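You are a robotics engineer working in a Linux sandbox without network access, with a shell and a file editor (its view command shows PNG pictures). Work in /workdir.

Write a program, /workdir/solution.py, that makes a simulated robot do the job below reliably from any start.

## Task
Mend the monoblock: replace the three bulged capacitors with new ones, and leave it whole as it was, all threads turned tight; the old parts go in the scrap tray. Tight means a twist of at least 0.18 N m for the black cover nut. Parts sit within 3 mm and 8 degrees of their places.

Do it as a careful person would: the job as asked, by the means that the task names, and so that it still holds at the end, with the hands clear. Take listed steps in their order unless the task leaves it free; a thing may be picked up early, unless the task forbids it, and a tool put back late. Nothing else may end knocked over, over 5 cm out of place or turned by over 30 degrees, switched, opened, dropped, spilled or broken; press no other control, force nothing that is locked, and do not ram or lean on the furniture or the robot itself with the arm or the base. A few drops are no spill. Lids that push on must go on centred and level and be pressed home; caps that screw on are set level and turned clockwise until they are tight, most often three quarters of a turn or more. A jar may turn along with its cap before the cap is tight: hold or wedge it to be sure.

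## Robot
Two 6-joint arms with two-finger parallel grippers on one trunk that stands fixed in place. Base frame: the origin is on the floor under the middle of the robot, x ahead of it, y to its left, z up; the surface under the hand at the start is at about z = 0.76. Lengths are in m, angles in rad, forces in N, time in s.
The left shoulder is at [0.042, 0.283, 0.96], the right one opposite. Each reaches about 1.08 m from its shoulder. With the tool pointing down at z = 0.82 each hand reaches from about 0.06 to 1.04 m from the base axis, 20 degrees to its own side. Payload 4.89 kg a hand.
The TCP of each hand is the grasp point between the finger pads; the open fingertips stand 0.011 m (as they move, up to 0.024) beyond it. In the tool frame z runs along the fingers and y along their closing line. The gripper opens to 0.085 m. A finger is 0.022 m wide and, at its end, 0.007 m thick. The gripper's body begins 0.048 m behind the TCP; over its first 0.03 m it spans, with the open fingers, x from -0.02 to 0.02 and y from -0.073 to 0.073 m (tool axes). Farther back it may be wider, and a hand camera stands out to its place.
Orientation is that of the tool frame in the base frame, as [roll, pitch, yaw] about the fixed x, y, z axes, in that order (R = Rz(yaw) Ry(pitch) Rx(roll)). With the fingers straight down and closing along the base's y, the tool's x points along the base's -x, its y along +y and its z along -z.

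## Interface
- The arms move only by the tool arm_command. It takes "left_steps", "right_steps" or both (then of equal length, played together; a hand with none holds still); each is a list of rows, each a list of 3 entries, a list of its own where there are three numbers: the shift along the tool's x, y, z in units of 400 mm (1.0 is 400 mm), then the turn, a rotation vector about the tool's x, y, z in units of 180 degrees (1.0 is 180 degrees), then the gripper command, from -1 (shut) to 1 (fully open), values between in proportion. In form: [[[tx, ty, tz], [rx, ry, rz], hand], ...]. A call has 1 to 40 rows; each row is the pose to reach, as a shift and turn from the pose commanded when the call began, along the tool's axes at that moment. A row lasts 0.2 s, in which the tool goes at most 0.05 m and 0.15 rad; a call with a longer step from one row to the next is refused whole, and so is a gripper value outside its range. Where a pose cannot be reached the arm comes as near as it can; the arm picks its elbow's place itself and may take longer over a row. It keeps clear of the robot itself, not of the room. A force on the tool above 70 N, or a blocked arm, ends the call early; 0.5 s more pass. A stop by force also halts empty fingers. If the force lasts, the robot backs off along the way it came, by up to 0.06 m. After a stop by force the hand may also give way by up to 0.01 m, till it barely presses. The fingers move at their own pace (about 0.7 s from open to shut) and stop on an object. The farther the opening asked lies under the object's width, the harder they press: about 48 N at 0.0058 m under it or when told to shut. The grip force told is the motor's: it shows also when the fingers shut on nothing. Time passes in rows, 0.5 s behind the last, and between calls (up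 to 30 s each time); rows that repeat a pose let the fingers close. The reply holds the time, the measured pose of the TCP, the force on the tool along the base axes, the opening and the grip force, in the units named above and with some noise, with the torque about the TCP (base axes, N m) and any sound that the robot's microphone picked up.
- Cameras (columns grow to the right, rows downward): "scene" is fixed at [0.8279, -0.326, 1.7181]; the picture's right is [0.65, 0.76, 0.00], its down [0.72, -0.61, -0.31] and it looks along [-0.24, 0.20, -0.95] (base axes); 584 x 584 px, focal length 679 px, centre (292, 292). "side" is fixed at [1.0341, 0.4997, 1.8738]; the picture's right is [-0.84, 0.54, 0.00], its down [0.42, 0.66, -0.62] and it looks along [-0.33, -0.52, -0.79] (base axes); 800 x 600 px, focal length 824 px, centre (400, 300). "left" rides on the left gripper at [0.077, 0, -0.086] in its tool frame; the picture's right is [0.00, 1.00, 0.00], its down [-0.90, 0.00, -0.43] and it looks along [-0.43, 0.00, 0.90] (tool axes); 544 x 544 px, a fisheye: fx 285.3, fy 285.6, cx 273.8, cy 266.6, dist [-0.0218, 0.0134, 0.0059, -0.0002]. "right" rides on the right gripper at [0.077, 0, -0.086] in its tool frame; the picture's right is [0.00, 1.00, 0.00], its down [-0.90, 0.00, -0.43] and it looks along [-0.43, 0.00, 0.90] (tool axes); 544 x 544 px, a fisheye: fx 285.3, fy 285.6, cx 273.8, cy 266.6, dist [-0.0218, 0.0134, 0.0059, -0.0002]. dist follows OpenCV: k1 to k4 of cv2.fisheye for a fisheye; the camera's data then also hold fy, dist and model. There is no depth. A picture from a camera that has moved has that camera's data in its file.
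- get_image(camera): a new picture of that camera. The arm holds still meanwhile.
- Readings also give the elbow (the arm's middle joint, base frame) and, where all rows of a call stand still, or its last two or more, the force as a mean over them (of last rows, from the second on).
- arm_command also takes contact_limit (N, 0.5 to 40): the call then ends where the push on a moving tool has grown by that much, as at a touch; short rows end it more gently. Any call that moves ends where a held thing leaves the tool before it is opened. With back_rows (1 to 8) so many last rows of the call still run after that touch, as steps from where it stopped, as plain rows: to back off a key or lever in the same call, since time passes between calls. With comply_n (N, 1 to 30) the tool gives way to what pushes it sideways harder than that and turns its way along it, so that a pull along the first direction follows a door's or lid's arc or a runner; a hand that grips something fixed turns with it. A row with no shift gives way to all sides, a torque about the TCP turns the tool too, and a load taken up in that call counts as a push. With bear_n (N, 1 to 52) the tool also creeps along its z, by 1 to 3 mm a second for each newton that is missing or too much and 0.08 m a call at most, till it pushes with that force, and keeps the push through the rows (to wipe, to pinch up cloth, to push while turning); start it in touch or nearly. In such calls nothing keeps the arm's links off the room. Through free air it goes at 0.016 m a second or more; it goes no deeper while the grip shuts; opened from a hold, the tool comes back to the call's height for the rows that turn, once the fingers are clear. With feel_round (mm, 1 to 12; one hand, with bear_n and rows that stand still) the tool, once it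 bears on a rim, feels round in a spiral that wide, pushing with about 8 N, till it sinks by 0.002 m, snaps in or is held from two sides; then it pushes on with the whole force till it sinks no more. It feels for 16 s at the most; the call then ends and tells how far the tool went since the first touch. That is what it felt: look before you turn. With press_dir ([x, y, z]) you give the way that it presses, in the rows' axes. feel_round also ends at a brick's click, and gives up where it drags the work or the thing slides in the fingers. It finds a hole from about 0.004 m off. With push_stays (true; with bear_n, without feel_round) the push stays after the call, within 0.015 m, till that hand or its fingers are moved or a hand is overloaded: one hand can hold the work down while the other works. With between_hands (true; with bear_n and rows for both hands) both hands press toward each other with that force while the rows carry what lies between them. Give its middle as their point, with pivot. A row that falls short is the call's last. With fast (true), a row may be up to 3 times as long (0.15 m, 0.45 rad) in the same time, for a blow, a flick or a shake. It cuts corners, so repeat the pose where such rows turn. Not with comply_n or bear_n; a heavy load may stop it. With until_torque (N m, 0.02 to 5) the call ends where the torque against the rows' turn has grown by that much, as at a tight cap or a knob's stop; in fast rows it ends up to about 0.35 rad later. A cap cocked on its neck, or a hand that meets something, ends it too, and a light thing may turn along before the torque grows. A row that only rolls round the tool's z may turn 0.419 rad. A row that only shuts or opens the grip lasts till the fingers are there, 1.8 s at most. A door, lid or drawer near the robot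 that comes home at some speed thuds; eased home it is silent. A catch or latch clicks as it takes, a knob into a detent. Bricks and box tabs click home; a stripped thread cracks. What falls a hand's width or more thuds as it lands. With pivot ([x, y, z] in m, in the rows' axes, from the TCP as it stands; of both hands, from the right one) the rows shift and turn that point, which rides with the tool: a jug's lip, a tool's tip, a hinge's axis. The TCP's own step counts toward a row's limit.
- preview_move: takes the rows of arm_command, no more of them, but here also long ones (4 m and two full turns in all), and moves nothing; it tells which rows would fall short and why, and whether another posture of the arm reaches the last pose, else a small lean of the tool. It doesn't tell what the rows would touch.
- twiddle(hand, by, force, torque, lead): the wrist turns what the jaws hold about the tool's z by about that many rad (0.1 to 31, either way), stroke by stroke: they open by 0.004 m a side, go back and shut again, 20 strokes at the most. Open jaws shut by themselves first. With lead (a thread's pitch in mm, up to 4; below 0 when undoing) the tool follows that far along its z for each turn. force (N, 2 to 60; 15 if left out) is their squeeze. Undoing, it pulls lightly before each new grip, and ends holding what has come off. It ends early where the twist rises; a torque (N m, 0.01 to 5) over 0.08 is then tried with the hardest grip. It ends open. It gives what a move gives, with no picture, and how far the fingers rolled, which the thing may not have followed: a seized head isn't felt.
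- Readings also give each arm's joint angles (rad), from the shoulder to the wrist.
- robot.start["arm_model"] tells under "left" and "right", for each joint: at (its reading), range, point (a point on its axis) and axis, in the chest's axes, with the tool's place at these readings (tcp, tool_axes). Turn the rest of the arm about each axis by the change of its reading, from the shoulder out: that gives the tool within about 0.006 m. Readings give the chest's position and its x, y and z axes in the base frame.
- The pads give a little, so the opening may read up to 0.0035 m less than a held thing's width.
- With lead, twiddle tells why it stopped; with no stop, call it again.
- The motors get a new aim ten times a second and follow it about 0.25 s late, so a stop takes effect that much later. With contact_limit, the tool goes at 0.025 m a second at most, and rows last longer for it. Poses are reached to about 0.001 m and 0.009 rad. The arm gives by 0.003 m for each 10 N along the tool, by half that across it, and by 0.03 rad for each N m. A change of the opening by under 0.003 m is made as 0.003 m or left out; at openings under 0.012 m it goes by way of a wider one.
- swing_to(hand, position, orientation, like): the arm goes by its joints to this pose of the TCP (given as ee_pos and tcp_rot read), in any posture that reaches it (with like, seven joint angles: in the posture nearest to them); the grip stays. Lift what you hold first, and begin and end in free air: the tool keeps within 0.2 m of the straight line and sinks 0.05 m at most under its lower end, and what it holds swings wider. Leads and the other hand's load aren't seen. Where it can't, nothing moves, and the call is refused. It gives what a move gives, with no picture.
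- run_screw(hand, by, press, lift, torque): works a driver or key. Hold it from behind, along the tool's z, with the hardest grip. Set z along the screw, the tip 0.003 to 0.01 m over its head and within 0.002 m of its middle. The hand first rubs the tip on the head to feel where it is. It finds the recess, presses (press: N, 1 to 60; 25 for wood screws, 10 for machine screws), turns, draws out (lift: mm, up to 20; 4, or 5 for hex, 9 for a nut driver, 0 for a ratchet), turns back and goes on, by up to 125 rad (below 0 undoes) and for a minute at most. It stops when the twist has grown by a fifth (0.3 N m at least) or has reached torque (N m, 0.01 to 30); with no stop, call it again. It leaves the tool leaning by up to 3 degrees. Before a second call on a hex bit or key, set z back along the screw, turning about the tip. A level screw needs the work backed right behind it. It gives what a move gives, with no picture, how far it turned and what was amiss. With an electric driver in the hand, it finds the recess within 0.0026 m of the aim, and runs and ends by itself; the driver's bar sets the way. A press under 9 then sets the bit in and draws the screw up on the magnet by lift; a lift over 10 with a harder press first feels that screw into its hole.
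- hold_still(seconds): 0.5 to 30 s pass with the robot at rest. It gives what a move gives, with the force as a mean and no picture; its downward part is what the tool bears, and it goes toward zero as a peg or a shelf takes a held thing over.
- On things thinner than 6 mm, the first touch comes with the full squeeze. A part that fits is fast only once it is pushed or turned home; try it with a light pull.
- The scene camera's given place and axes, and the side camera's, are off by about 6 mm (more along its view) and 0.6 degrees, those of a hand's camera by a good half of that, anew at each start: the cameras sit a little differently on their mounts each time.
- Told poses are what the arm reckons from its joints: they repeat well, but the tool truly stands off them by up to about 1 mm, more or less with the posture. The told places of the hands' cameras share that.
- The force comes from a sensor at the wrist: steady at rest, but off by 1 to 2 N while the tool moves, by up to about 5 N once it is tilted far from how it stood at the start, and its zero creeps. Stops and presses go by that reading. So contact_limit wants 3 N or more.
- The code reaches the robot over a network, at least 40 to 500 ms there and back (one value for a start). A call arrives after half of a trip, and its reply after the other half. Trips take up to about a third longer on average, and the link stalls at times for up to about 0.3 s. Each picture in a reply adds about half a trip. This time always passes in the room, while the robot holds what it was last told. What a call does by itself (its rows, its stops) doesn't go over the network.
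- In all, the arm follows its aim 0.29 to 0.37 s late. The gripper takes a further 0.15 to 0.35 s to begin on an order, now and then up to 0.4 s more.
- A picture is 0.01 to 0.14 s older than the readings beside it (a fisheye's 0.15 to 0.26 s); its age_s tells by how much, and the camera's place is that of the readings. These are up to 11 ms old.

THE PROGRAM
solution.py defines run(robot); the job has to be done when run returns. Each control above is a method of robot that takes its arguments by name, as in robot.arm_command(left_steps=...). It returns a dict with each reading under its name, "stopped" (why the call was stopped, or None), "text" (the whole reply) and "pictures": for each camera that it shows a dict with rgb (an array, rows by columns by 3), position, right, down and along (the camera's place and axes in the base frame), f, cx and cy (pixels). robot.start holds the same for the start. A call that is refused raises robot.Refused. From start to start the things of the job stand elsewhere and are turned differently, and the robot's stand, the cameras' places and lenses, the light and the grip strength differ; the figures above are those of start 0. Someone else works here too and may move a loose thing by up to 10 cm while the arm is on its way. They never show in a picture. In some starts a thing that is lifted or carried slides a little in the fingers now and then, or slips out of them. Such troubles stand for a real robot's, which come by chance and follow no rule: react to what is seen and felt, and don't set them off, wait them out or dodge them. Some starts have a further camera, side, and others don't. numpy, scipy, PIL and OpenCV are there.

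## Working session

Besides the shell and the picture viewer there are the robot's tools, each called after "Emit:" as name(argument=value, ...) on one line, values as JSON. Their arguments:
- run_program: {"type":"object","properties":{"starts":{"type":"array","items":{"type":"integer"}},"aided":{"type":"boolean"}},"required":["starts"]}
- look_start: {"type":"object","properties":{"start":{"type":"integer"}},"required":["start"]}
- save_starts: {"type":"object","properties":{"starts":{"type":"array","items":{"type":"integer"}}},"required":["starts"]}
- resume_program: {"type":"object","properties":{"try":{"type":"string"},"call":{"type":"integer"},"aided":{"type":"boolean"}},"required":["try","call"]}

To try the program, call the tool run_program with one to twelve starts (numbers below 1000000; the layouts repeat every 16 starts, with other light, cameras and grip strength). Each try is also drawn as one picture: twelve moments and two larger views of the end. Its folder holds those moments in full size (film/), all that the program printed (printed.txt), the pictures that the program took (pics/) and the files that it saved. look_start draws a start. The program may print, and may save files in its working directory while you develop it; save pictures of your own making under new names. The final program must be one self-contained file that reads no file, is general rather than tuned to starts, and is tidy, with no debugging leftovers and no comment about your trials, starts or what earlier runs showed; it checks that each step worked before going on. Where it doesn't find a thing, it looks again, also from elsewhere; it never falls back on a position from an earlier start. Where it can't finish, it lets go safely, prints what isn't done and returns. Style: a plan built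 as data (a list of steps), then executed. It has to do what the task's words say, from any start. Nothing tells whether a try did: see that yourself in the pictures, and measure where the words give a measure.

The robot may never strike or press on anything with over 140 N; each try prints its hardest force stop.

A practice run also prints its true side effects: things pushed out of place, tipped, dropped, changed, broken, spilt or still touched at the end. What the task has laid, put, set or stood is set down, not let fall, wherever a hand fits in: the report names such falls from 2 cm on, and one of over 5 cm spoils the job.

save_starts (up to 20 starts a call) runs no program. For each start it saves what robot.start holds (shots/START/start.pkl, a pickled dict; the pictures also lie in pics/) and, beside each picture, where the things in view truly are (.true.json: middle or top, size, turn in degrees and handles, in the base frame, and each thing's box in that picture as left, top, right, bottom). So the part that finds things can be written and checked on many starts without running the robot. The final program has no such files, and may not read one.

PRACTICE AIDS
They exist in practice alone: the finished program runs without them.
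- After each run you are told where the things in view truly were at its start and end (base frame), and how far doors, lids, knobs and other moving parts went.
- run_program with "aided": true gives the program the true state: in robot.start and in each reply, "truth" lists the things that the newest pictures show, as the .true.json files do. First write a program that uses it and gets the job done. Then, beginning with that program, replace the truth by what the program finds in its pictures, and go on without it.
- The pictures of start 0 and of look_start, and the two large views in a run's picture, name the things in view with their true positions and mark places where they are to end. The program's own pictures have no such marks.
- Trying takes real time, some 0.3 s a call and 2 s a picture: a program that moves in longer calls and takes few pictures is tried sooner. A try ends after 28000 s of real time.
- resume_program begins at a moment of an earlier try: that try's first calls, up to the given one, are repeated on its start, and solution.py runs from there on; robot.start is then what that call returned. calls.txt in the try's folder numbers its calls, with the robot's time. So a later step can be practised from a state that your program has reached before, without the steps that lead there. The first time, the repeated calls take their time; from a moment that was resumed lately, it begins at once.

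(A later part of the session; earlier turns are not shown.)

```bash
cd /workdir && ls && ls dev tmp runs | head -120 && cat mk.sh && wc -l dev/*.py
```

```text
__pycache__
dev
dev_bak1
mk.sh
pics
runs
shots
solution.py
start0
tmp
dev:
a_core.py
b_hand.py
c_see.py
d_space.py
dbg.py
e_things.py
f_skills.py
g_job.py
h_run.py
lib0.py
x1.py
x2.py
x3.py
x4.py

runs:
002_start0
003_start0
004_start0
005_start0
006_start0
007_start0
008_start0
009_start0
009_start11
009_start2
009_start7
010_start0
011_start0
011_start1
011_start12
011_start14
011_start8
011_start9
012_start0
012_start16
013_start1
013_start10
013_start11
013_start12
013_start13
013_start14
013_start15
013_start2
013_start4
013_start7
013_start8
013_start9
014_start0
014_start11
015_start0
016_start0
017_start0
017_start11
017_start3
017_start9
018_start0
019_start0
019_start1
019_start11
019_start13
019_start2
019_start5
019_start6
019_start8
020_start0
020_start10
020_start11
020_start12
020_start14
020_start15
020_start2
020_start3
020_start4
020_start7
020_start9

tmp:
X.pkl
a.jpg
a.png
b.jpg
ba.py
ba2.py
e1.py
e2.py
ed.py
env.py
fake.py
hl.sh
lg.sh
m.py
m1.txt
m2.txt
m_left0.jpg
m_left1.jpg
m_right0.jpg
m_right1.jpg
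m_scene0.jpg
m_scene1.jpg
mk_all.sh
mock.py
mont.py
mounts.pkl
prep0.pkl
prep1.pkl
prep10.pkl
prep11.pkl
prep12.pkl
prep13.pkl
prep14.pkl
prep15.pkl
prep2.pkl
prep3.pkl
prep4.pkl
prep7.pkl
prep8.pkl
prep9.pkl
t.py
#!/bin/bash
# mk.sh [final | extra python line]
cd /workdir/dev; P="a_core.py b_hand.py c_see.py d_space.py e_things.py f_skills.py g_job.py h_run.py"
if [ "$1" = final ]; then cat $P > ../solution.py; else cat $P dbg.py > ../solution.py; echo "$1" >> ../solution.py; fi
python3 -m py_compile ../solution.py
   186 dev/a_core.py
   220 dev/b_hand.py
   208 dev/c_see.py
   184 dev/d_space.py
   142 dev/dbg.py
   364 dev/e_things.py
   207 dev/f_skills.py
   528 dev/g_job.py
    49 dev/h_run.py
    62 dev/lib0.py
    21 dev/x1.py
    49 dev/x2.py
    15 dev/x3.py
    24 dev/x4.py
  2259 total
```

```bash
cd /workdir && cat dev/a_core.py dev/b_hand.py
```

```text
from itertools import combinations

import cv2
import numpy as np
from scipy import ndimage
from scipy.optimize import least_squares
from scipy.spatial.distance import cdist
from scipy.spatial.transform import Rotation

UP = np.array([0.0, 0.0, 1.0])
QUARTER = np.pi / 2
BOARD_HEIGHT = 0.012
HOVER = 0.04
GOOD_MATCH = 0.3


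class Trouble(Exception):
    """A step did not work out."""


# ---------------------------------------------------------------- geometry

def vec(*parts):
    return np.hstack(parts).astype(float)


def unit(v):
    return v / (np.linalg.norm(v, axis=-1, keepdims=True) + 1e-12)


def wrap(angle, period=2 * np.pi):
    return (angle + period / 2) % period - period / 2


def heading(angle):
    return np.stack([np.cos(angle), np.sin(angle), np.zeros_like(angle)], -1)


def bearing(v):
    return np.arctan2(v[..., 1], v[..., 0])


def spin(rotvec):
    return Rotation.from_rotvec(rotvec).as_matrix()


def pose(place=(0, 0, 0), axes=np.eye(3)):
    t = np.eye(4)
    t[:3, :3], t[:3, 3] = axes, place
    return t


def flat_pose(x, y, z, yaw=0.0):
    return pose((x, y, z), spin(UP * yaw))


def yaw_of(t):
    return float(bearing(t[:3, 0]))


def shifted(t, by):
    return pose(t[:3, 3] + by, t[:3, :3])


def backed(t, by):
    """A tool pose drawn back along the fingers; t may be a stack of poses."""
    return t @ pose((0, 0, -by))


def swivelled(t, centre, angle):
    """A pose turned about the upright line through a centre."""
    return pose(centre, spin(UP * angle)) @ pose(-np.asarray(centre)) @ t


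def apart(a, b):
    return float(np.linalg.norm(a[:2, 3] - b[:2, 3]))


def carry(t, points):
    """Points of a frame in the frame around it; t may be a stack of poses."""
    points = np.asarray(points, float)
    if t.ndim == 2:
        return points @ t[:3, :3].T + t[:3, 3]
    return points @ np.swapaxes(t[..., :3, :3], -1, -2) + t[..., None, :3, 3]


def inverse(t):
    return pose(-t[:3, :3].T @ t[:3, 3], t[:3, :3].T)


def turn_between(a, b):
    return Rotation.from_matrix(b[:3, :3] @ a[:3, :3].T).as_rotvec()


def fingers_down(yaw=0.0, tilt=0.0, cant=0.0):
    """Tool axes. At yaw 0 the camera is on the robot's side; a tilt above 0 leans the wrist away from the
    camera's side, about the closing line; cant leans the closing line itself."""
    return spin(UP * yaw) @ np.diag([-1.0, 1.0, -1.0]) @ spin([cant, 0, 0]) @ spin([0, tilt, 0])


def grid(*axes):
    return np.stack(np.meshgrid(*axes, indexing="ij"), -1).reshape(-1, len(axes)).astype(float)


def spread(frames, places):
    """Each of the frames shifted to each of the places."""
    frames = np.tile(frames, (len(places), 1, 1, 1))
    frames[..., :3, 3] += places[:, None]
    return frames.reshape(-1, 4, 4)


def straight(a, b, step=0.045, turn_step=0.14):
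    """Poses along the straight way from a to b, without a."""
    shift, turn = b[:3, 3] - a[:3, 3], turn_between(a, b)
    n = int(max(1, np.ceil(np.linalg.norm(shift) / step - 1e-6), np.ceil(np.linalg.norm(turn) / turn_step - 1e-6)))
    return [pose(a[:3, 3] + shift * k / n, spin(turn * k / n) @ a[:3, :3]) for k in range(1, n + 1)]


class Chain:
    """Closed-form kinematics of one arm, with the lengths taken from the robot's own model."""

    def __init__(self, start, side):
        model = start["arm_model"][side]
        point, axis = np.array(model["point"]), np.array(model["axis"])
        across = axis[1]
        self.sign = float(np.sign(axis[0, 2]))
        self.base = point[0] + start["chest position"]
        self.upper = np.linalg.norm(np.cross(point[3] - point[1], across))
        self.fore = np.linalg.norm(np.cross(point[4] - point[3], across))
        self.aside = (point[6] - point[0]) @ across
        self.wrist = abs((point[6] - point[5]) @ axis[5])
        self.hand = (model["tcp"] - point[5]) @ np.array(model["tool_axes"])[2]
        self.limits = np.delete(np.array(model["range"]), 2, 0)

    def joints(self, t):
        """Joint angles for tool poses (..., 4, 4), and the reach to spare in m (below 0: not reached)."""
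        t = np.asarray(t)
        x, z = t[..., :3, 0], t[..., :3, 2]
        centre = t[..., :3, 3] - self.hand * z - self.base
        far = np.maximum(np.hypot(centre[..., 0], centre[..., 1]), 0.2)
        azimuth = bearing(centre) - np.arcsin(self.aside / far)
        out, across = heading(azimuth), heading(azimuth + QUARTER)
        bend = np.arcsin(np.clip(-self.sign * (z * across).sum(-1), -1, 1))
        pitch = np.arctan2(-(z * out).sum(-1), -z[..., 2])
        r = np.sqrt(far ** 2 - self.aside ** 2) - self.wrist * np.cos(pitch)
        h = centre[..., 2] + self.wrist * np.sin(pitch)
        span = np.hypot(r, h)
        elbow = np.arccos(np.clip((span ** 2 - self.upper ** 2 - self.fore ** 2) / (2 * self.upper * self.fore), -1, 1))
        lift = np.arctan2(r, h) - np.arctan2(self.fore * np.sin(elbow), self.upper + self.fore * np.cos(elbow))
        x0 = UP * np.sin(pitch)[..., None] - out * np.cos(pitch)[..., None]
        roll = np.arctan2((x * np.cross(z, x0)).sum(-1), (x * x0).sum(-1))
        q = np.stack([self.sign * azimuth, lift, elbow, lift + elbow - pitch, bend + QUARTER, self.sign * roll], -1)
        inside = ((q > self.limits[:, 0] + 0.03) & (q < self.limits[:, 1] - 0.03)).all(-1) & (np.abs(bend) < 1.25)
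        spare = self.upper + self.fore - span
        return q, np.where(inside, spare, np.minimum(spare, -0.01))

    def links(self, q):
        """The tool's axes, and the places of the elbow, two wrist joints and wrist centre, for joint angles."""
        turn, lift, elbow, wrist, bend, roll = np.moveaxis(q, -1, 0)[..., None]
        out, across = heading(self.sign * turn[..., 0]), heading(self.sign * turn[..., 0] + QUARTER)
        pitch = lift + elbow - wrist
        middle = self.base + self.upper * (out * np.sin(lift) + UP * np.cos(lift))
        first = middle + self.fore * (out * np.sin(lift + elbow) + UP * np.cos(lift + elbow))
        second = first + self.aside * across
        x0 = UP * np.sin(pitch) - out * np.cos(pitch)
        z = self.sign * across * np.cos(bend) - (UP * np.cos(pitch) + out * np.sin(pitch)) * np.sin(bend)
        x = x0 * np.cos(roll) + np.cross(z, x0) * np.sin(self.sign * roll)
        return np.stack([x, np.cross(z, x), z], -1), np.stack([middle, first, second, second - self.wrist * x0], -2)

    def within_reach(self, t, spare=0.005):
        """The pose, drawn toward the shoulder as far as it takes."""
        for _ in range(3):
            lack = spare - self.joints(t)[1]
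            if lack > 0:
                t = shifted(t, unit((self.base - t[:3, 3] + self.hand * t[:3, 2]) * [1, 1, 0]) * lack)
        return t

    def swing(self, a, b, step=0.045):
        """Poses from a to b, without a: the TCP goes straight, the wrist joints turn evenly."""
        qa, qb = self.joints(a)[0], self.joints(b)[0]
        fine = self.links(qa + (qb - qa) * np.linspace(0, 1, 17)[:, None])[0]
        turn = Rotation.from_matrix(fine[1:] @ fine[:-1].transpose(0, 2, 1)).magnitude().max() * 16
        n = int(np.ceil(max(np.linalg.norm(b[:3, 3] - a[:3, 3]) / step, turn / 0.135)))
        share = np.arange(1, n)[:, None] / max(n, 1)
        places = a[:3, 3] + (b[:3, 3] - a[:3, 3]) * share
        return [pose(p, r) for p, r in zip(places, self.links(qa + (qb - qa) * share)[0])] + [b]


# ---------------------------------------------------------------- cameras

class View:
    """One picture with the camera that took it."""

    def __init__(self, picture, mount=np.eye(4)):
        self.rgb = np.asarray(picture["rgb"], np.float32)
        axes = np.stack([picture["right"], picture["down"], picture["along"]], 1)
        self.told = pose(picture["position"], Rotation.from_matrix(axes).as_matrix())
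        self.frame = self.told @ mount
        self.focal = vec(picture["f"], picture.get("fy", picture["f"]))
        self.centre = vec(picture["cx"], picture["cy"])
        self.fisheye = picture.get("model") == "fisheye"
        self.dist = vec(picture.get("dist", []), np.zeros(5))[:5]
        rows, columns = np.indices(self.rgb.shape[:2])
        lens = np.hypot(columns - self.centre[0], rows - self.centre[1]) < 1.05 * self.focal[0]
        self.usable = (lens | (not self.fisheye)).astype(np.uint8)
        self.layers, self.tool = {}, None

    @property
    def eye(self):
        return self.frame[:3, 3]

    def pixels(self, points):
        p = (np.asarray(points) - self.eye) @ self.frame[:3, :3]
        k = self.dist
        if self.fisheye:
            r = np.hypot(p[..., 0], p[..., 1]) + 1e-12
            angle = np.arctan2(r, p[..., 2])
            a2 = np.minimum(angle * angle, 2.0)
            flat = p[..., :2] * (angle * (1 + a2 * (k[0] + a2 * (k[1] + a2 * (k[2] + a2 * k[3])))) / r)[..., None]
        else:
            flat = p[..., :2] / np.maximum(p[..., 2:], 1e-6)
            r2 = np.minimum((flat * flat).sum(-1), 1.0)
            flat = flat * (1 + r2 * (k[0] + r2 * (k[1] + r2 * k[4])))[..., None]
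        return self.centre + self.focal * flat

    def hide(self, tool, balls):
        """Marks the pixels that these balls of a tool cover as not usable."""
        centres = carry(tool, balls[:, :3])
        depth = (centres - self.eye) @ self.frame[:3, 2]
        sizes = self.focal[0] * (1.25 * balls[:, 3] + 0.001) / np.linalg.norm(centres - self.eye, axis=1)
        for (u, v), size in zip(self.pixels(centres[depth > 0.02]), sizes[depth > 0.02]):
            cv2.circle(self.usable, (int(u), int(v)), int(size + 1), 0, -1)

    def hide_load(self, balls):
        """Marks all that lies behind a held thing as not usable."""
        points = carry(self.tool, (balls[:, None, :3] + 2 * balls[:, None, 3:] * grid(*[(-0.6, 0.6)] * 3)).reshape(-1, 3))
        cv2.fillConvexPoly(self.usable, cv2.convexHull(self.pixels(points).astype(np.int32)), 0)

    def sample(self, image, points, outside=0):
        """Values of an image of this view at points in the room."""
        uv = self.pixels(points).astype(np.float32)
        flat = uv.reshape(-1, 2)
        rows = np.concatenate([flat, np.zeros((512 - len(flat) % 512, 2), np.float32)]).reshape(-1, 512, 2)
        values = cv2.remap(image, rows, None, cv2.INTER_LINEAR, borderValue=(outside,) * 4)
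        return values.reshape(-1, *image.shape[2:])[:len(flat)].reshape(uv.shape[:-1] + image.shape[2:])


# ---------------------------------------------------------------- arms

class Link:
    """The line to the robot; keeps the newest readings."""

    def __init__(self, robot):
        self.robot, self.last = robot, robot.start

    def call(self, name, **arguments):
        try:
            reply = getattr(self.robot, name)(**arguments)
        except self.robot.Refused as refusal:
            raise Trouble(f"the robot refused {name}: {refusal}") from refusal
        if "t" in reply:
            self.last = reply
        return reply


class Hand:
    """One arm with its gripper and camera."""

    def __init__(self, link, side):
        self.link, self.side = link, side
        self.chain = Chain(link.robot.start, side)
        self.aim = self.now
        self.opening = min(self.width, 0.085)
        self.mount = np.eye(4)
        self.camera = inverse(self.now) @ View(link.robot.start["pictures"][side]).told
        self.held, self.hold, self.held_width = None, np.eye(4), 0.0
        self.unladen = self.push

    def reading(self, name):
        return np.array(self.link.last[f"{self.side}_{name}"], float)

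    @property
    def now(self):
        return pose(self.reading("ee_pos"), Rotation.from_euler("xyz", self.reading("tcp_rot")).as_matrix())

    @property
    def width(self):
        return float(self.reading("grip_width"))

    @property
    def push(self):
        """The upward force on the tool."""
        return float(self.reading("force")[2])

    @property
    def twist(self):
        return float(self.reading("ft_torque")[2])

    def facing(self, point):
        """The yaw at which the camera is between the shoulder and a point."""
        return float(bearing(point - self.chain.base))

    def reaches(self, point):
        return np.linalg.norm((point - self.chain.base)[:2]) < 0.93

    def load_balls(self):
        if not self.held:
            return np.zeros((0, 4))
        balls = self.held.balls()
        return np.c_[carry(self.hold, balls[:, :3]), balls[:, 3]]

    def load_above(self, frame):
        return (self.now @ self.hold)[2, 3] - frame[2, 3]

    def balls(self):
        """Balls in the tool frame that wrap the gripper and what it holds."""
        return np.vstack([tool_balls(max(self.width, self.opening)), self.load_balls()])

    def heard(self, sound):
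        return any(sound in line for line in self.link.last["text"].splitlines() if "heard" in line)

    def play(self, poses, **options):
        """Runs through the poses. Returns why it stopped early, or None."""
        grip = float(np.clip(self.opening / 0.085 * 2 - 1, -1, 1))
        for first in range(0, len(poses), 40):
            part, back = poses[first:first + 40], inverse(self.aim)
            steps = [back @ t for t in part]
            rows = [[(s[:3, 3] / 0.4).tolist(), (Rotation.from_matrix(s[:3, :3]).as_rotvec() / np.pi).tolist(), grip]
                    for s in steps]
            reply = self.link.call("arm_command", **{f"{self.side}_steps": rows}, **options)
            stopped = reply["stopped"] or ("out of reach" if "out of reach" in reply["text"] else None)
            self.aim = part[-1]
            if stopped or "bear_n" in options:
                same_axes = np.allclose(steps[-1][:3, :3], np.eye(3), atol=1e-6) and "measured one" not in reply["text"]
                self.aim = pose(self.now[:3, 3], (self.aim if same_axes else self.now)[:3, :3])
            if self.held and (self.width < self.held_width - 0.004 or "left the tool" in reply["text"]):
                lost, self.held = self.held, None
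                lost.drop(self.now @ self.hold)
                raise Trouble(f"the {lost.name} slipped out of the fingers")
            if stopped:
                return stopped
        return None

    def slide(self, target, step=0.04, rest=0, **options):
        return self.play(straight(self.aim, target, step) + [target] * rest, **options)

    def shift(self, by, step=0.04, rest=0, **options):
        return self.slide(shifted(self.aim, by), step, rest, **options)

    def feel(self, by, step=0.002, limit=4.0):
        """Shifts slowly till it touches something; tells whether it did."""
        return self.shift(by, step, contact_limit=limit) is not None

    def feel_round(self, force, radius):
        """Feels round for the way down, and pushes."""
        self.play([self.aim] * 3, bear_n=force, feel_round=radius, press_dir=(-self.aim[2, :3]).tolist())

    def settle(self, target, point=(0, 0, 0), within=0.0003):
        """In free air: brings a point of the tool to where it is at the target pose."""
        for _ in range(3):
            if np.linalg.norm(turn_between(self.now, self.aim)) > 0.014:
                self.aim = self.now
            elif np.linalg.norm(miss := carry(target, point) - carry(self.now, point)) < within:
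                return
            else:
                self.aim = shifted(target, -miss)
            self.slide(target, rest=1)

    def relax(self):
        """Takes the strain off the arm."""
        self.slide(pose(self.now[:3, 3], self.aim[:3, :3]))

    def press(self, force):
        """Feels its way down and bears on what it meets."""
        self.unladen = self.push
        if not self.feel(-UP * 0.022):
            raise Trouble("the fingers found nothing to bear on")
        for _ in range(5):
            if (lack := force - (self.push - self.unladen)) < 4:
                return
            self.shift(-UP * lack / 3500, 0.003, rest=1)
        raise Trouble("what the fingers bear on gives way")

    def holds_fast(self):
        """A light pull at what the fingers grip."""
        start, height = self.aim, self.now[2, 3]
        self.shift(UP * (height + 0.0025 - start[2, 3]), rest=2)
        if self.push > self.unladen - 3 and self.now[2, 3] - height > 0.001:
            return False
        self.slide(start)
        return True

    def grip(self, opening):
        self.opening = opening
        self.play([self.aim])

    def pinch(self, width):
        """Grips hard; tells whether something of that width is between the fingers."""
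        self.grip(width - 0.007 if width > 0.015 else 0.0)
        return abs(self.width - width + 0.0005) < 0.0028

    def look(self):
        view = View(self.link.call("get_image", camera=self.side)["pictures"][self.side], self.mount)
        view.tool = view.told @ inverse(self.camera)
        view.hide(view.tool, tool_balls(self.width))
        return view
```

```bash
cd /workdir && cat dev/c_see.py dev/d_space.py
```

```text
# ---------------------------------------------------------------- seeing

SHADES = {
    "red": lambda r, g, b: 2 * (r - g - np.abs(g - b)) / (r + 20),
    "green": lambda r, g, b: 2.5 * (g - np.maximum(r, b)) / (g + 20),
    "blue": lambda r, g, b: 2 * (b - np.maximum(3 * r - 2 * g, g)) / (b + 20),
    "yellow": lambda r, g, b: 1.5 * (g - b - 3 * np.abs(0.86 * r - g)) / (g + 20),
    "teal": lambda r, g, b: 2.5 * (np.minimum(g, b) - r - np.abs(g - b)) / (g + 20),
    "pink": lambda r, g, b: (np.minimum(r - g, 0.7 * b) - 2 * np.maximum(g - b, 0)) / 50,
    "brown": lambda r, g, b: 5 * np.min([0.9 * r - g, 2 * (g - b), 1.5 * g - 0.66 * r, 1.4 * b - 0.63 * g], axis=0) / (r + 20),
    "wood": lambda r, g, b: np.minimum(1 - (np.abs(g - 0.7 * r) + np.maximum(b - 0.72 * g, 0)) / (0.22 * r + 2), (r - b - 12) / 30),
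    "grey": lambda r, g, b: 1 - 2.4 * np.ptp([r, g, b], axis=0) / (np.max([r, g, b], axis=0) + 20),
    "black": lambda r, g, b: 1.25 - (np.ptp([r, g, b], axis=0) + 0.2 * g) / 40,
    "white": lambda r, g, b: np.min([r, g, b], axis=0) / 130 - 0.2,
}


def shade(view, name):
    """An image that is about 1 where a pixel has the named colour, and 0 or less where it has not."""
    if name not in view.layers:
        view.layers[name] = SHADES[name](*cv2.split(view.rgb)).astype(np.float32)
    return view.layers[name]


class Prism:
    """A part of a thing's looks: a circle (one size) or rectangle (two half sizes) drawn out along z."""

    def __init__(self, colour, size, low, high=None, x=0.0, y=0.0, hole=False, count=40, sides=(0, 1, 2, 3)):
        self.colour, self.centre, self.sign = colour, vec(x, y, 0), -1 if hole else 1
        self.low, self.high = low, low if high is None else high
        self.radius = size if np.isscalar(size) else None
        if self.radius:
            self.normals = heading(np.arange(count) * 2 * np.pi / count)
            self.points = self.normals * size + self.centre
        else:
            half, points, normals = vec(size, 0), [], []
            for out in heading(np.array(sides) * QUARTER):
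                along = np.cross(UP, out) * half
                n = max(4, round(count * np.abs(along).sum() / (2 * half.sum())))
                points += [out * half + along * share for share in np.linspace(-1, 1, n + 2)[1:-1]]
                normals += [out] * n
            self.points, self.normals = np.array(points) + self.centre, np.array(normals)

    def contour(self, eye):
        """Points on the outline as it shows from the eye, and the way out of the colour at each."""
        facing = ((eye - self.points) * self.normals).sum(1) > 0
        points, ways = [], []
        for z, up in ((self.high, 1), (self.low, -1)):
            on = facing ^ (up * (eye[2] - z) > 0)
            rim, out = self.points[on] + UP * z, self.normals[on]
            way = unit(np.cross(rim - eye, np.cross(UP, out)))
            points.append(rim)
            ways.append(way * np.sign((way * (out + UP * up)).sum(1))[:, None])
        aside = (eye - self.centre) * [1, 1, 0]
        if self.radius and np.linalg.norm(aside) > 2 * self.radius:
            n = int(len(self.points) * (self.high - self.low) / (2 * np.pi * self.radius) * np.hypot(*unit(eye)[:2]))
            for side in (-1, 1):
                out = heading(bearing(aside) + side * np.arccos(self.radius / np.linalg.norm(aside)))
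                points.append(self.centre + out * self.radius + UP * np.linspace(self.low, self.high, n + 2)[1:-1, None])
                ways.append(np.tile(out, (n, 1)))
        return np.vstack(points), self.sign * np.vstack(ways)


def edges(view, part, frame, width):
    """Seeks a part's outline within width of where it should be. Rows: point, way, miss, pixel size, strength."""
    eye = carry(inverse(frame), view.eye)
    points, ways = part.contour(eye)
    pixel = np.linalg.norm(points - eye, axis=1) / view.focal[0]
    step, index = np.maximum(width, 3 * pixel) / 10, np.arange(-16, 17)
    lines = carry(frame, (points[:, None] + (step[:, None] * index)[..., None] * ways[:, None]).reshape(-1, 3))
    lines = lines.reshape(-1, len(index), 3)
    profile = view.sample(shade(view, part.colour), lines)
    usable = view.sample(view.usable, lines) > 0
    drop = -8 * ndimage.gaussian_filter1d(profile, 2.2, order=1)[:, 6:-6]
    inside = np.clip(2.5 * ndimage.gaussian_filter1d(profile, 1.5)[:, 1:-11], 0, 1)
    clear = ndimage.minimum_filter1d(usable, 9)[:, 6:-6]
    strength = np.clip(drop, 0, None) * inside * clear
    best = np.argmax(np.sqrt(strength) * (1 - 0.005 * index[6:-6] ** 2), 1)
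    found = np.clip(2.5 * np.take_along_axis(strength, best[:, None], 1)[:, 0], 0, 1)
    slope = np.linalg.norm(ndimage.gaussian_filter1d(view.sample(view.rgb, lines), 2.2, 1, order=1), axis=2)[:, 6:-6]
    for _ in range(5):
        middle = np.clip(best, 1, 19)
        around = np.take_along_axis(slope, middle[:, None] + [-1, 0, 1], 1)
        best = middle + np.argmax(around, 1) - 1
    bend = np.minimum(around @ [1, -2, 1], -1e-6)
    miss = (middle - 10 + np.clip(around @ [0.5, 0, -0.5] / bend, -1, 1)) * step
    return np.c_[points, ways, miss, pixel, found][clear[:, 10]]


def fit(views, parts, frame, slack, width=0.006, axes=None):
    """Moves a frame till the outlines of its parts lie on the pictures' edges. slack tells how far it may be off
    along and about the axes (its own if none are given). Returns it, and the share of the outlines that match."""
    stiff, moved = 1 / np.maximum(np.asarray(slack, float), 1e-6) ** 2, np.zeros(6)
    inner = np.eye(3) if axes is None else axes.T @ frame[:3, :3]
    for width in width * np.array([1, 0.8, 0.5, 0.3, 0.15, 0, 0]):
        rows = np.vstack([edges(view, part, frame, width) for view in views for part in parts] + [np.zeros((0, 9))])
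        if len(rows) < 12:
            return frame, 0.0
        point, way, miss, pixel, found = rows[:, :3] @ inner.T, rows[:, 3:6] @ inner.T, *rows[:, 6:].T
        lever, move = np.c_[way, np.cross(point, way)], np.zeros(6)
        for scale in (2, 1, 0.7):
            off = (miss - lever @ move) / (scale * np.maximum(pixel, width / 4))
            weight = found ** 2 / (1 + off ** 2) ** 2 / (2 * pixel) ** 2
            move = np.linalg.solve((lever.T * weight) @ lever + np.diag(stiff), lever.T @ (weight * miss) - stiff * moved)
        frame, moved = frame @ pose(move[:3] @ inner, spin(move[3:] @ inner)), moved + move
    return frame, float(np.mean(found * np.exp(-((miss - lever @ move) / (1.2 * pixel)) ** 2)))


class Chart:
    """A square grid over a part of the bench."""

    def __init__(self, centre, half, cell):
        self.cell, self.corner = cell, np.asarray(centre[:2]) - half
        self.shape = tuple(np.ceil(2 * np.broadcast_to(half, 2) / cell).astype(int))

    def place(self, cells, z):
        cells = np.asarray(cells)
        return np.concatenate([self.corner + cells * self.cell, np.full(cells.shape[:-1] + (1,), z)], -1)

    def plane(self, z):
        return self.place(np.moveaxis(np.indices(self.shape), 0, -1), z)

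    def read(self, image, points):
        cells = np.moveaxis((points[..., :2] - self.corner) / self.cell, -1, 0)
        return ndimage.map_coordinates(image, cells, order=1, mode="nearest")

    def votes(self, views, colours, z):
        """For each cell at that height: how many views show one of the colours there, and how many show the cell."""
        plane = self.plane(z)
        usable = np.array([view.sample(view.usable, plane) for view in views], float)
        shown = [view.sample(np.max([shade(view, c) for c in colours], 0), plane) for view in views]
        return (np.clip(2.5 * np.array(shown) - 0.5, 0, 1) * usable).sum(0), usable.sum(0)


def candidates(views, part, level, centre, reach, count=3):
    """Frames on a level, within reach of a centre, at which the pictures have a patch like that part."""
    half = np.abs(part.points - part.centre).max(0)
    cell, rim = np.clip(half[:2].min() / 7, 0.0015, 0.007), min(0.6 * half[:2].min(), 0.015)
    chart, size = Chart(centre, np.add(reach, half.max()), cell), int((np.hypot(*half[:2]) + rim) / cell) + 1
    shown, seen = chart.votes(views, [part.colour], level + (part.low + 2 * part.high) / 3)
    evidence = shown / (seen + 0.5)
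    offsets = (np.moveaxis(np.indices((2 * size + 1,) * 2), 0, -1) - size) * cell
    yaws = [0.0] if part.radius else np.arange(-QUARTER, QUARTER, 1.5 * cell / half.max())
    scores = []
    for yaw in yaws:
        away = outline_distance(block(flat_pose(0, 0, 0, yaw), *half[:2], 0, rounding=part.radius or 0), offsets)
        inside, around = away < 0, (away > cell) & (away < cell + rim)
        scores.append(cv2.filter2D(evidence, -1, inside / inside.sum() - 0.8 * around / around.sum(), borderType=cv2.BORDER_CONSTANT))
    score, turn = np.max(scores, 0), np.argmax(scores, 0)
    peaks = np.argwhere((score == ndimage.maximum_filter(score, int(2.4 * half[:2].min() / cell))) & (score > 0.08))
    peaks = sorted(map(tuple, peaks), key=lambda peak: -score[peak])[:count]
    return [flat_pose(*chart.place(peak, level), yaws[turn[peak]]) for peak in peaks]


def landmarks(view, z):
    """Distinct spots of a picture laid flat on the bench: places, rays in the camera's axes, looks."""
    chart = Chart(view.eye + view.frame[:3, 2] * 0.08, 0.26, 0.0008)
    plane = chart.plane(z)
    flat = view.sample(view.rgb.mean(2).astype(np.uint8), plane)
    mask = cv2.erode(view.sample(view.usable, plane), np.ones((9, 9), np.uint8))
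    spots, looks = cv2.SIFT_create(1500, contrastThreshold=0.012).detectAndCompute(flat, mask)
    if len(spots) < 10:
        return None
    places = chart.place([spot.pt[::-1] for spot in spots], z)
    return places, unit((places - view.eye) @ view.frame[:3, :3]), looks, np.array([(s.angle, s.size) for s in spots])


def calibrate(views, z):
    """How a hand's camera truly sits on its mount, from spots seen in several pictures, and the bench's height."""
    found = [(view, marks) for view in views if (marks := landmarks(view, z))]
    pairs = []
    for k, (one, a) in enumerate(found):
        for other, b in found[:k]:
            near = cv2.BFMatcher().knnMatch(a[2], b[2], k=2)
            i, j = np.array([(m.queryIdx, m.trainIdx) for m, n in near if m.distance < 0.8 * n.distance], int).reshape(-1, 2).T
            good = ((np.linalg.norm(a[0][i] - b[0][j], axis=1) < 0.05) & (a[3][i, 1] < 12)
                    & (np.abs(wrap(a[3][i, 0] - b[3][j, 0], 360)) < 20))
            pairs.append((one.told, other.told, a[1][i[good]], b[1][j[good]]))
    if sum(len(pair[2]) for pair in pairs) < 80:
        raise Trouble("the hand's camera shows too little to be calibrated")

    def rays(x):
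        mount = pose(x[:3], spin(x[3:]))
        for one, other, a, b in pairs:
            one, other = one @ mount, other @ mount
            yield one[:3, 3], other[:3, 3] - one[:3, 3], a @ one[:3, :3].T, b @ other[:3, :3].T

    def misses(x):
        parts = [x[:3] * 100, x[3:] * 50]
        for _, base, a, b in rays(x):
            na, nb = np.cross(base, a), np.cross(base, b)
            parts.append(285 * (na * b).sum(1) / np.sqrt((na ** 2).sum(1) + (nb ** 2).sum(1)))
        return np.concatenate(parts)

    x = least_squares(misses, np.zeros(6), loss="soft_l1", f_scale=0.5, x_scale=1e-3).x
    x = least_squares(misses, x, loss="cauchy", f_scale=0.3, x_scale=1e-3).x
    heights = []
    for eye, base, a, b in rays(x):
        normal = np.cross(a, b)
        good = (np.linalg.norm(normal, axis=1) > 0.25) & (np.abs(unit(normal) @ base) < 0.0006)
        depth = (np.cross(base, b) * normal).sum(1) / ((normal ** 2).sum(1) + 1e-12)
        heights.append((eye[2] + a[:, 2] * depth)[good])
    levels = z + np.arange(-0.02, 0.02, 0.0001)
    above = np.concatenate(heights) - levels[:, None]
    support = sum(np.exp(-((above - step) / 0.0015) ** 2).sum(1) for step in (0, BOARD_HEIGHT))
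    return pose(x[:3], spin(x[3:])), levels[np.argmax(support)]


# ---------------------------------------------------------------- room to move

def block(frame, half_x, half_y, top, x=0.0, y=0.0, rounding=0.0):
    """An upright solid on the bench, given in a frame: place, heading, half sizes, corner radius, top."""
    place = carry(frame, (x, y, top))
    return vec(place[:2], yaw_of(frame), half_x, half_y, rounding, place[2])


def outline_distance(solid, points):
    x, y, yaw, half_x, half_y, rounding, _ = solid
    dx, dy = points[..., 0] - x, points[..., 1] - y
    u = np.abs(dx * np.cos(yaw) + dy * np.sin(yaw)) - half_x + rounding
    v = np.abs(dy * np.cos(yaw) - dx * np.sin(yaw)) - half_y + rounding
    return corner_distance(u, v) - rounding


def corner_distance(u, v):
    return np.hypot(np.maximum(u, 0), np.maximum(v, 0)) + np.minimum(np.maximum(u, v), 0)


class Room:
    """What stands on the bench: the known things, and outlines of the clutter behind them at a few heights."""

    FAR = 0.03

    def __init__(self, bench, things):
        self.bench, self.things = bench, things
        self.chart, self.clutter, self.bare = None, [], []

    def solids(self, skip=()):
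        return [solid for thing in self.things if thing.frame is not None and thing not in skip for solid in thing.solids()]

    def floor(self, point, skip=()):
        """The height of the highest broad surface under a point."""
        return max([self.bench] + [s[6] for s in self.solids(skip) if min(s[3:5]) > 0.014 and outline_distance(s, point) < 0])

    def in_sight(self, view, point, skip=()):
        line = np.linspace(point + UP * 0.008, view.eye, 30)[1:]
        hidden = any(((outline_distance(s, line) < 0) & (line[:, 2] < s[6])).any() for s in self.solids(skip) if min(s[3:5]) > 0.03)
        return bool(view.sample(view.usable, point[None])[0]) and not hidden

    def map(self, views, board, caps):
        """Whatever is neither wood nor board is clutter, up to where some view sees past it."""
        self.chart = chart = Chart(board.frame[:3, 3] + [0.06, 0, 0], (0.28, 0.62), 0.002)
        cells = chart.plane(0)
        off_board = outline_distance(board.solids()[0], cells)
        behind = (off_board > 0.002) & (cells[..., 0] > board.frame[0, 3] - 0.1)
        off_caps = np.min([outline_distance(cap.solids()[0], cells) for cap in caps] + [np.ones(chart.shape)], 0)

        def distance(mask):
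            return (ndimage.distance_transform_edt(~mask) - ndimage.distance_transform_edt(mask) - 0.5 + mask) * chart.cell

        def covered(colours, height):
            shown, seen = chart.votes(views, colours, self.bench + height)
            return shown < np.minimum(1.2, 0.45 * seen + 0.01)

        def without_specks(mask):
            patches = ndimage.label(ndimage.binary_opening(mask, np.ones((2, 2))))[0]
            return (patches > 0) & (np.bincount(patches.ravel())[patches] > 60)

        self.clutter = [(self.bench + top, distance(without_specks(covered(["wood", "teal"], section) & behind & (off_caps > spare))))
                        for section, top, spare in ((0.009, 0.018, 0.002), (0.027, 0.033, 0.014), (0.045, 0.05, 0.02))]
        beside = (off_board > 0) & (np.abs(cells[..., 0] - board.frame[0, 3]) < 0.115)
        grounds = ((["teal", "white"], BOARD_HEIGHT, off_board < 0), (["teal"], BOARD_HEIGHT, off_board < 0), (["wood"], 0, beside))
        self.bare = [(self.bench + height, colours, distance(ndimage.binary_opening(covered(colours, height) | ~area, np.ones((3, 3)))))
                     for colours, height, area in grounds]

    def gaps(self, points, radii, skip=()):
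        """How far each ball is from the nearest thing, up to FAR."""
        flat, radii = points.reshape(-1, 3), np.broadcast_to(radii, points.shape[:-1]).reshape(-1)
        low = flat[:, 2] - radii
        gap = np.minimum(low - self.bench, self.FAR)
        for solid in self.solids(skip):
            k = np.flatnonzero(low < solid[6] + self.FAR)
            k = k[np.abs(flat[k, :2] - solid[:2]).max(1) < np.hypot(*solid[3:5]) + radii[k] + self.FAR]
            gap[k] = np.minimum(gap[k], corner_distance(outline_distance(solid, flat[k]), flat[k, 2] - solid[6]) - radii[k])
        for top, distance in self.clutter:
            k = np.flatnonzero(low < top + self.FAR)
            gap[k] = np.minimum(gap[k], corner_distance(self.chart.read(distance, flat[k]), flat[k, 2] - top) - radii[k])
        return gap.reshape(points.shape[:-1])

    def clearance(self, tools, balls, skip=()):
        """The least gap of a set of balls at each tool pose."""
        return self.gaps(carry(np.asarray(tools), balls[:, :3]), balls[:, 3], skip).min(-1)

    def arm_clearance(self, chain, tools):
        joints = chain.links(chain.joints(tools)[0])[1]
        return self.gaps(joints, 0.07).min(-1)

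    def leeway(self, hand, tools, opening, skip=(), lift=0.03):
        """The least gap of the gripper at each pose and on the way in; -1 where the arm cannot work there."""
        tools = np.asarray(tools).reshape(-1, 4, 4)
        way = np.stack([backed(tools, by) for by in (0, 0.012, 0.026, HOVER)] + [pose(UP * lift) @ tools])
        good = hand.chain.joints(way)[1].min(0) > 0.002
        good[good] = self.arm_clearance(hand.chain, tools[good]) > 0.004
        balls = np.vstack([finger_balls(opening), body_balls(opening) + [0, 0, 0, 0.003]])
        gap = np.full(len(tools), -1.0)
        gap[good] = self.clearance(way[:3, good], balls, skip).min(0)
        return gap

    def free_spots(self, rim, colour, turns, margin):
        """Frames on bare ground at which a thing with that rim and colour shows, and has a margin to everything else."""
        outline = np.unique(np.vstack([rim * [share, share, 0] for share in (1, 0.66, 0.33, 0)]).round(4), axis=0)
        spots = []
        for level, bare in ((level, bare) for level, colours, bare in self.bare if colour not in colours):
            places = self.chart.place(np.argwhere(bare[::5, ::5] > np.abs(outline).max(0)[:2].min() + 0.006) * 5, level)
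            frames = spread([flat_pose(0, 0, 0, turn) for turn in turns], places)
            frames = frames[self.chart.read(bare, carry(frames, outline)).min(1, initial=1) > 0.006]
            for solid in self.solids():
                if solid[6] > level + 0.003:
                    frames = frames[outline_distance(solid, carry(frames, outline)).min(1, initial=1) > margin]
            spots.append(frames)
        return np.unique(np.concatenate(spots), axis=0)


def tip_depth(opening):
    """How far the fingertips stand beyond the TCP."""
    return np.sqrt(0.0575 ** 2 - (opening / 2 - 0.0057) ** 2) - 0.0335


def finger_balls(opening):
    half, tip = opening / 2, tip_depth(opening)
    one = np.vstack([grid(np.linspace(-0.01, 0.01, 5), [half + 0.001, half + 0.006], [tip - 0.001], [0.001]),
                     grid([-0.0075, 0, 0.0075], [half + 0.0035], tip - np.arange(0.006, 0.037, 0.0075), [0.0035]),
                     grid([-0.004, 0.004], [half + 0.007], tip - vec(0.015, 0.024, 0.033), [0.005])])
    return np.vstack([one, one * [1, -1, 1, 1]])


def body_balls(opening):
    half, tip = opening / 2, tip_depth(opening)
    knuckle, heel = vec(half + 0.005, tip - 0.043), vec(half + 0.022, tip - 0.05)
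    outer = vec(min(0.056 + 0.33 * half, 0.062), -0.064 - 0.58 * half)
    links = [(0.007, (knuckle + heel) / 2)] + [(0.007, p) for p in np.linspace(heel, outer, 5)]
    links += [(0.012, p) for p in np.linspace(knuckle, (0.0127, -0.083), 4)]
    one = np.array([(side * x, y, z, 0.0075) for x, (y, z) in links for side in (-1, 1)])
    rim = heading(np.arange(12) * np.pi / 6) * 0.03 - UP * 0.113
    camera = carry(pose((0.0825, 0, -0.101), spin([0, -0.445, 0])), grid(*[[-0.007, 0.007]] * 3))
    return np.vstack([one, one * [1, -1, 1, 1],
                      grid([0], [-0.022, 0, 0.022], [-0.07, -0.09], [0.02]),
                      np.c_[rim, np.full(12, 0.009)], grid([0], [0], [-0.14, -0.17, -0.2], [0.041]),
                      grid([-0.049, -0.035], [-0.011, 0.011], [-0.092, -0.104, -0.116], [0.0075]),
                      np.c_[camera, np.full(8, 0.008)], [(0.048, 0, -0.12, 0.008), (0.063, 0, -0.113, 0.008)]])


def tool_balls(opening):
    return np.vstack([finger_balls(opening), body_balls(opening)])


def arm_balls(hand, tool, opening):
    """Balls in the base frame around a gripper and its wrist."""
    balls = tool_balls(opening)[::2] + [0, 0, 0, 0.003]
    joints = hand.chain.links(hand.chain.joints(tool)[0])[1]
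    return np.vstack([np.c_[carry(tool, balls[:, :3]), balls[:, 3]], np.c_[joints, np.full(4, 0.06)]])


def ball_gap(a, b):
    return (cdist(a[:, :3], b[:, :3]) - a[:, 3:] - b[:, 3]).min()


def route(room, hand, goal, other_arm, margin=0.014):
    """The lowest clear way to a pose: up, across, down. Near its ends it may be as tight as they are."""
    chain, start, balls = hand.chain, hand.aim, hand.balls()
    ends = np.array([start[:3, 3], goal[:3, 3]])
    tight = np.minimum(room.clearance([start, goal], balls) - 0.001, margin)
    for level in ends[:, 2].min() + np.arange(0, 0.24, 0.012):
        a, b = (shifted(t, UP * max(0, level - t[2, 3])) for t in (start, goal))
        path, legs = [start], []
        for leg, poses in enumerate((straight(start, a, 0.03), chain.swing(a, b), straight(b, goal, 0.03))):
            for t in poses:
                t = goal if np.allclose(t, goal) else chain.within_reach(t, 0.003)
                path += straight(path[-1], t, 0.048, 0.147) if not np.allclose(t, path[-1], atol=1e-5) else []
            path += path[-1:] if len(path) > len(legs) + 1 else []
            legs += [leg] * (len(path) - len(legs) - 1)
        if not legs:
            return [goal]
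        tools, legs = map(np.array, zip(*[(t, leg) for a, b, leg in zip(path, path[1:], legs) for t in straight(a, b, 0.008, 0.05)]))
        across = (np.maximum(tight, 0) + 0.005 + 0.3 * cdist(tools[:, :2, 3], ends[:, :2])).min(1).clip(None, margin)
        if ((chain.joints(tools)[1] > 0).all() and (room.arm_clearance(chain, tools) > 0).all()
                and (room.clearance(tools, balls) >= np.choose(legs, [tight[0], across, tight[1]])).all()
                and all(ball_gap(arm_balls(hand, t, hand.opening), other_arm) > 0.004 for t in path[1:])):
            return path[1:]
    raise Trouble("there is no clear way for the arm")
```

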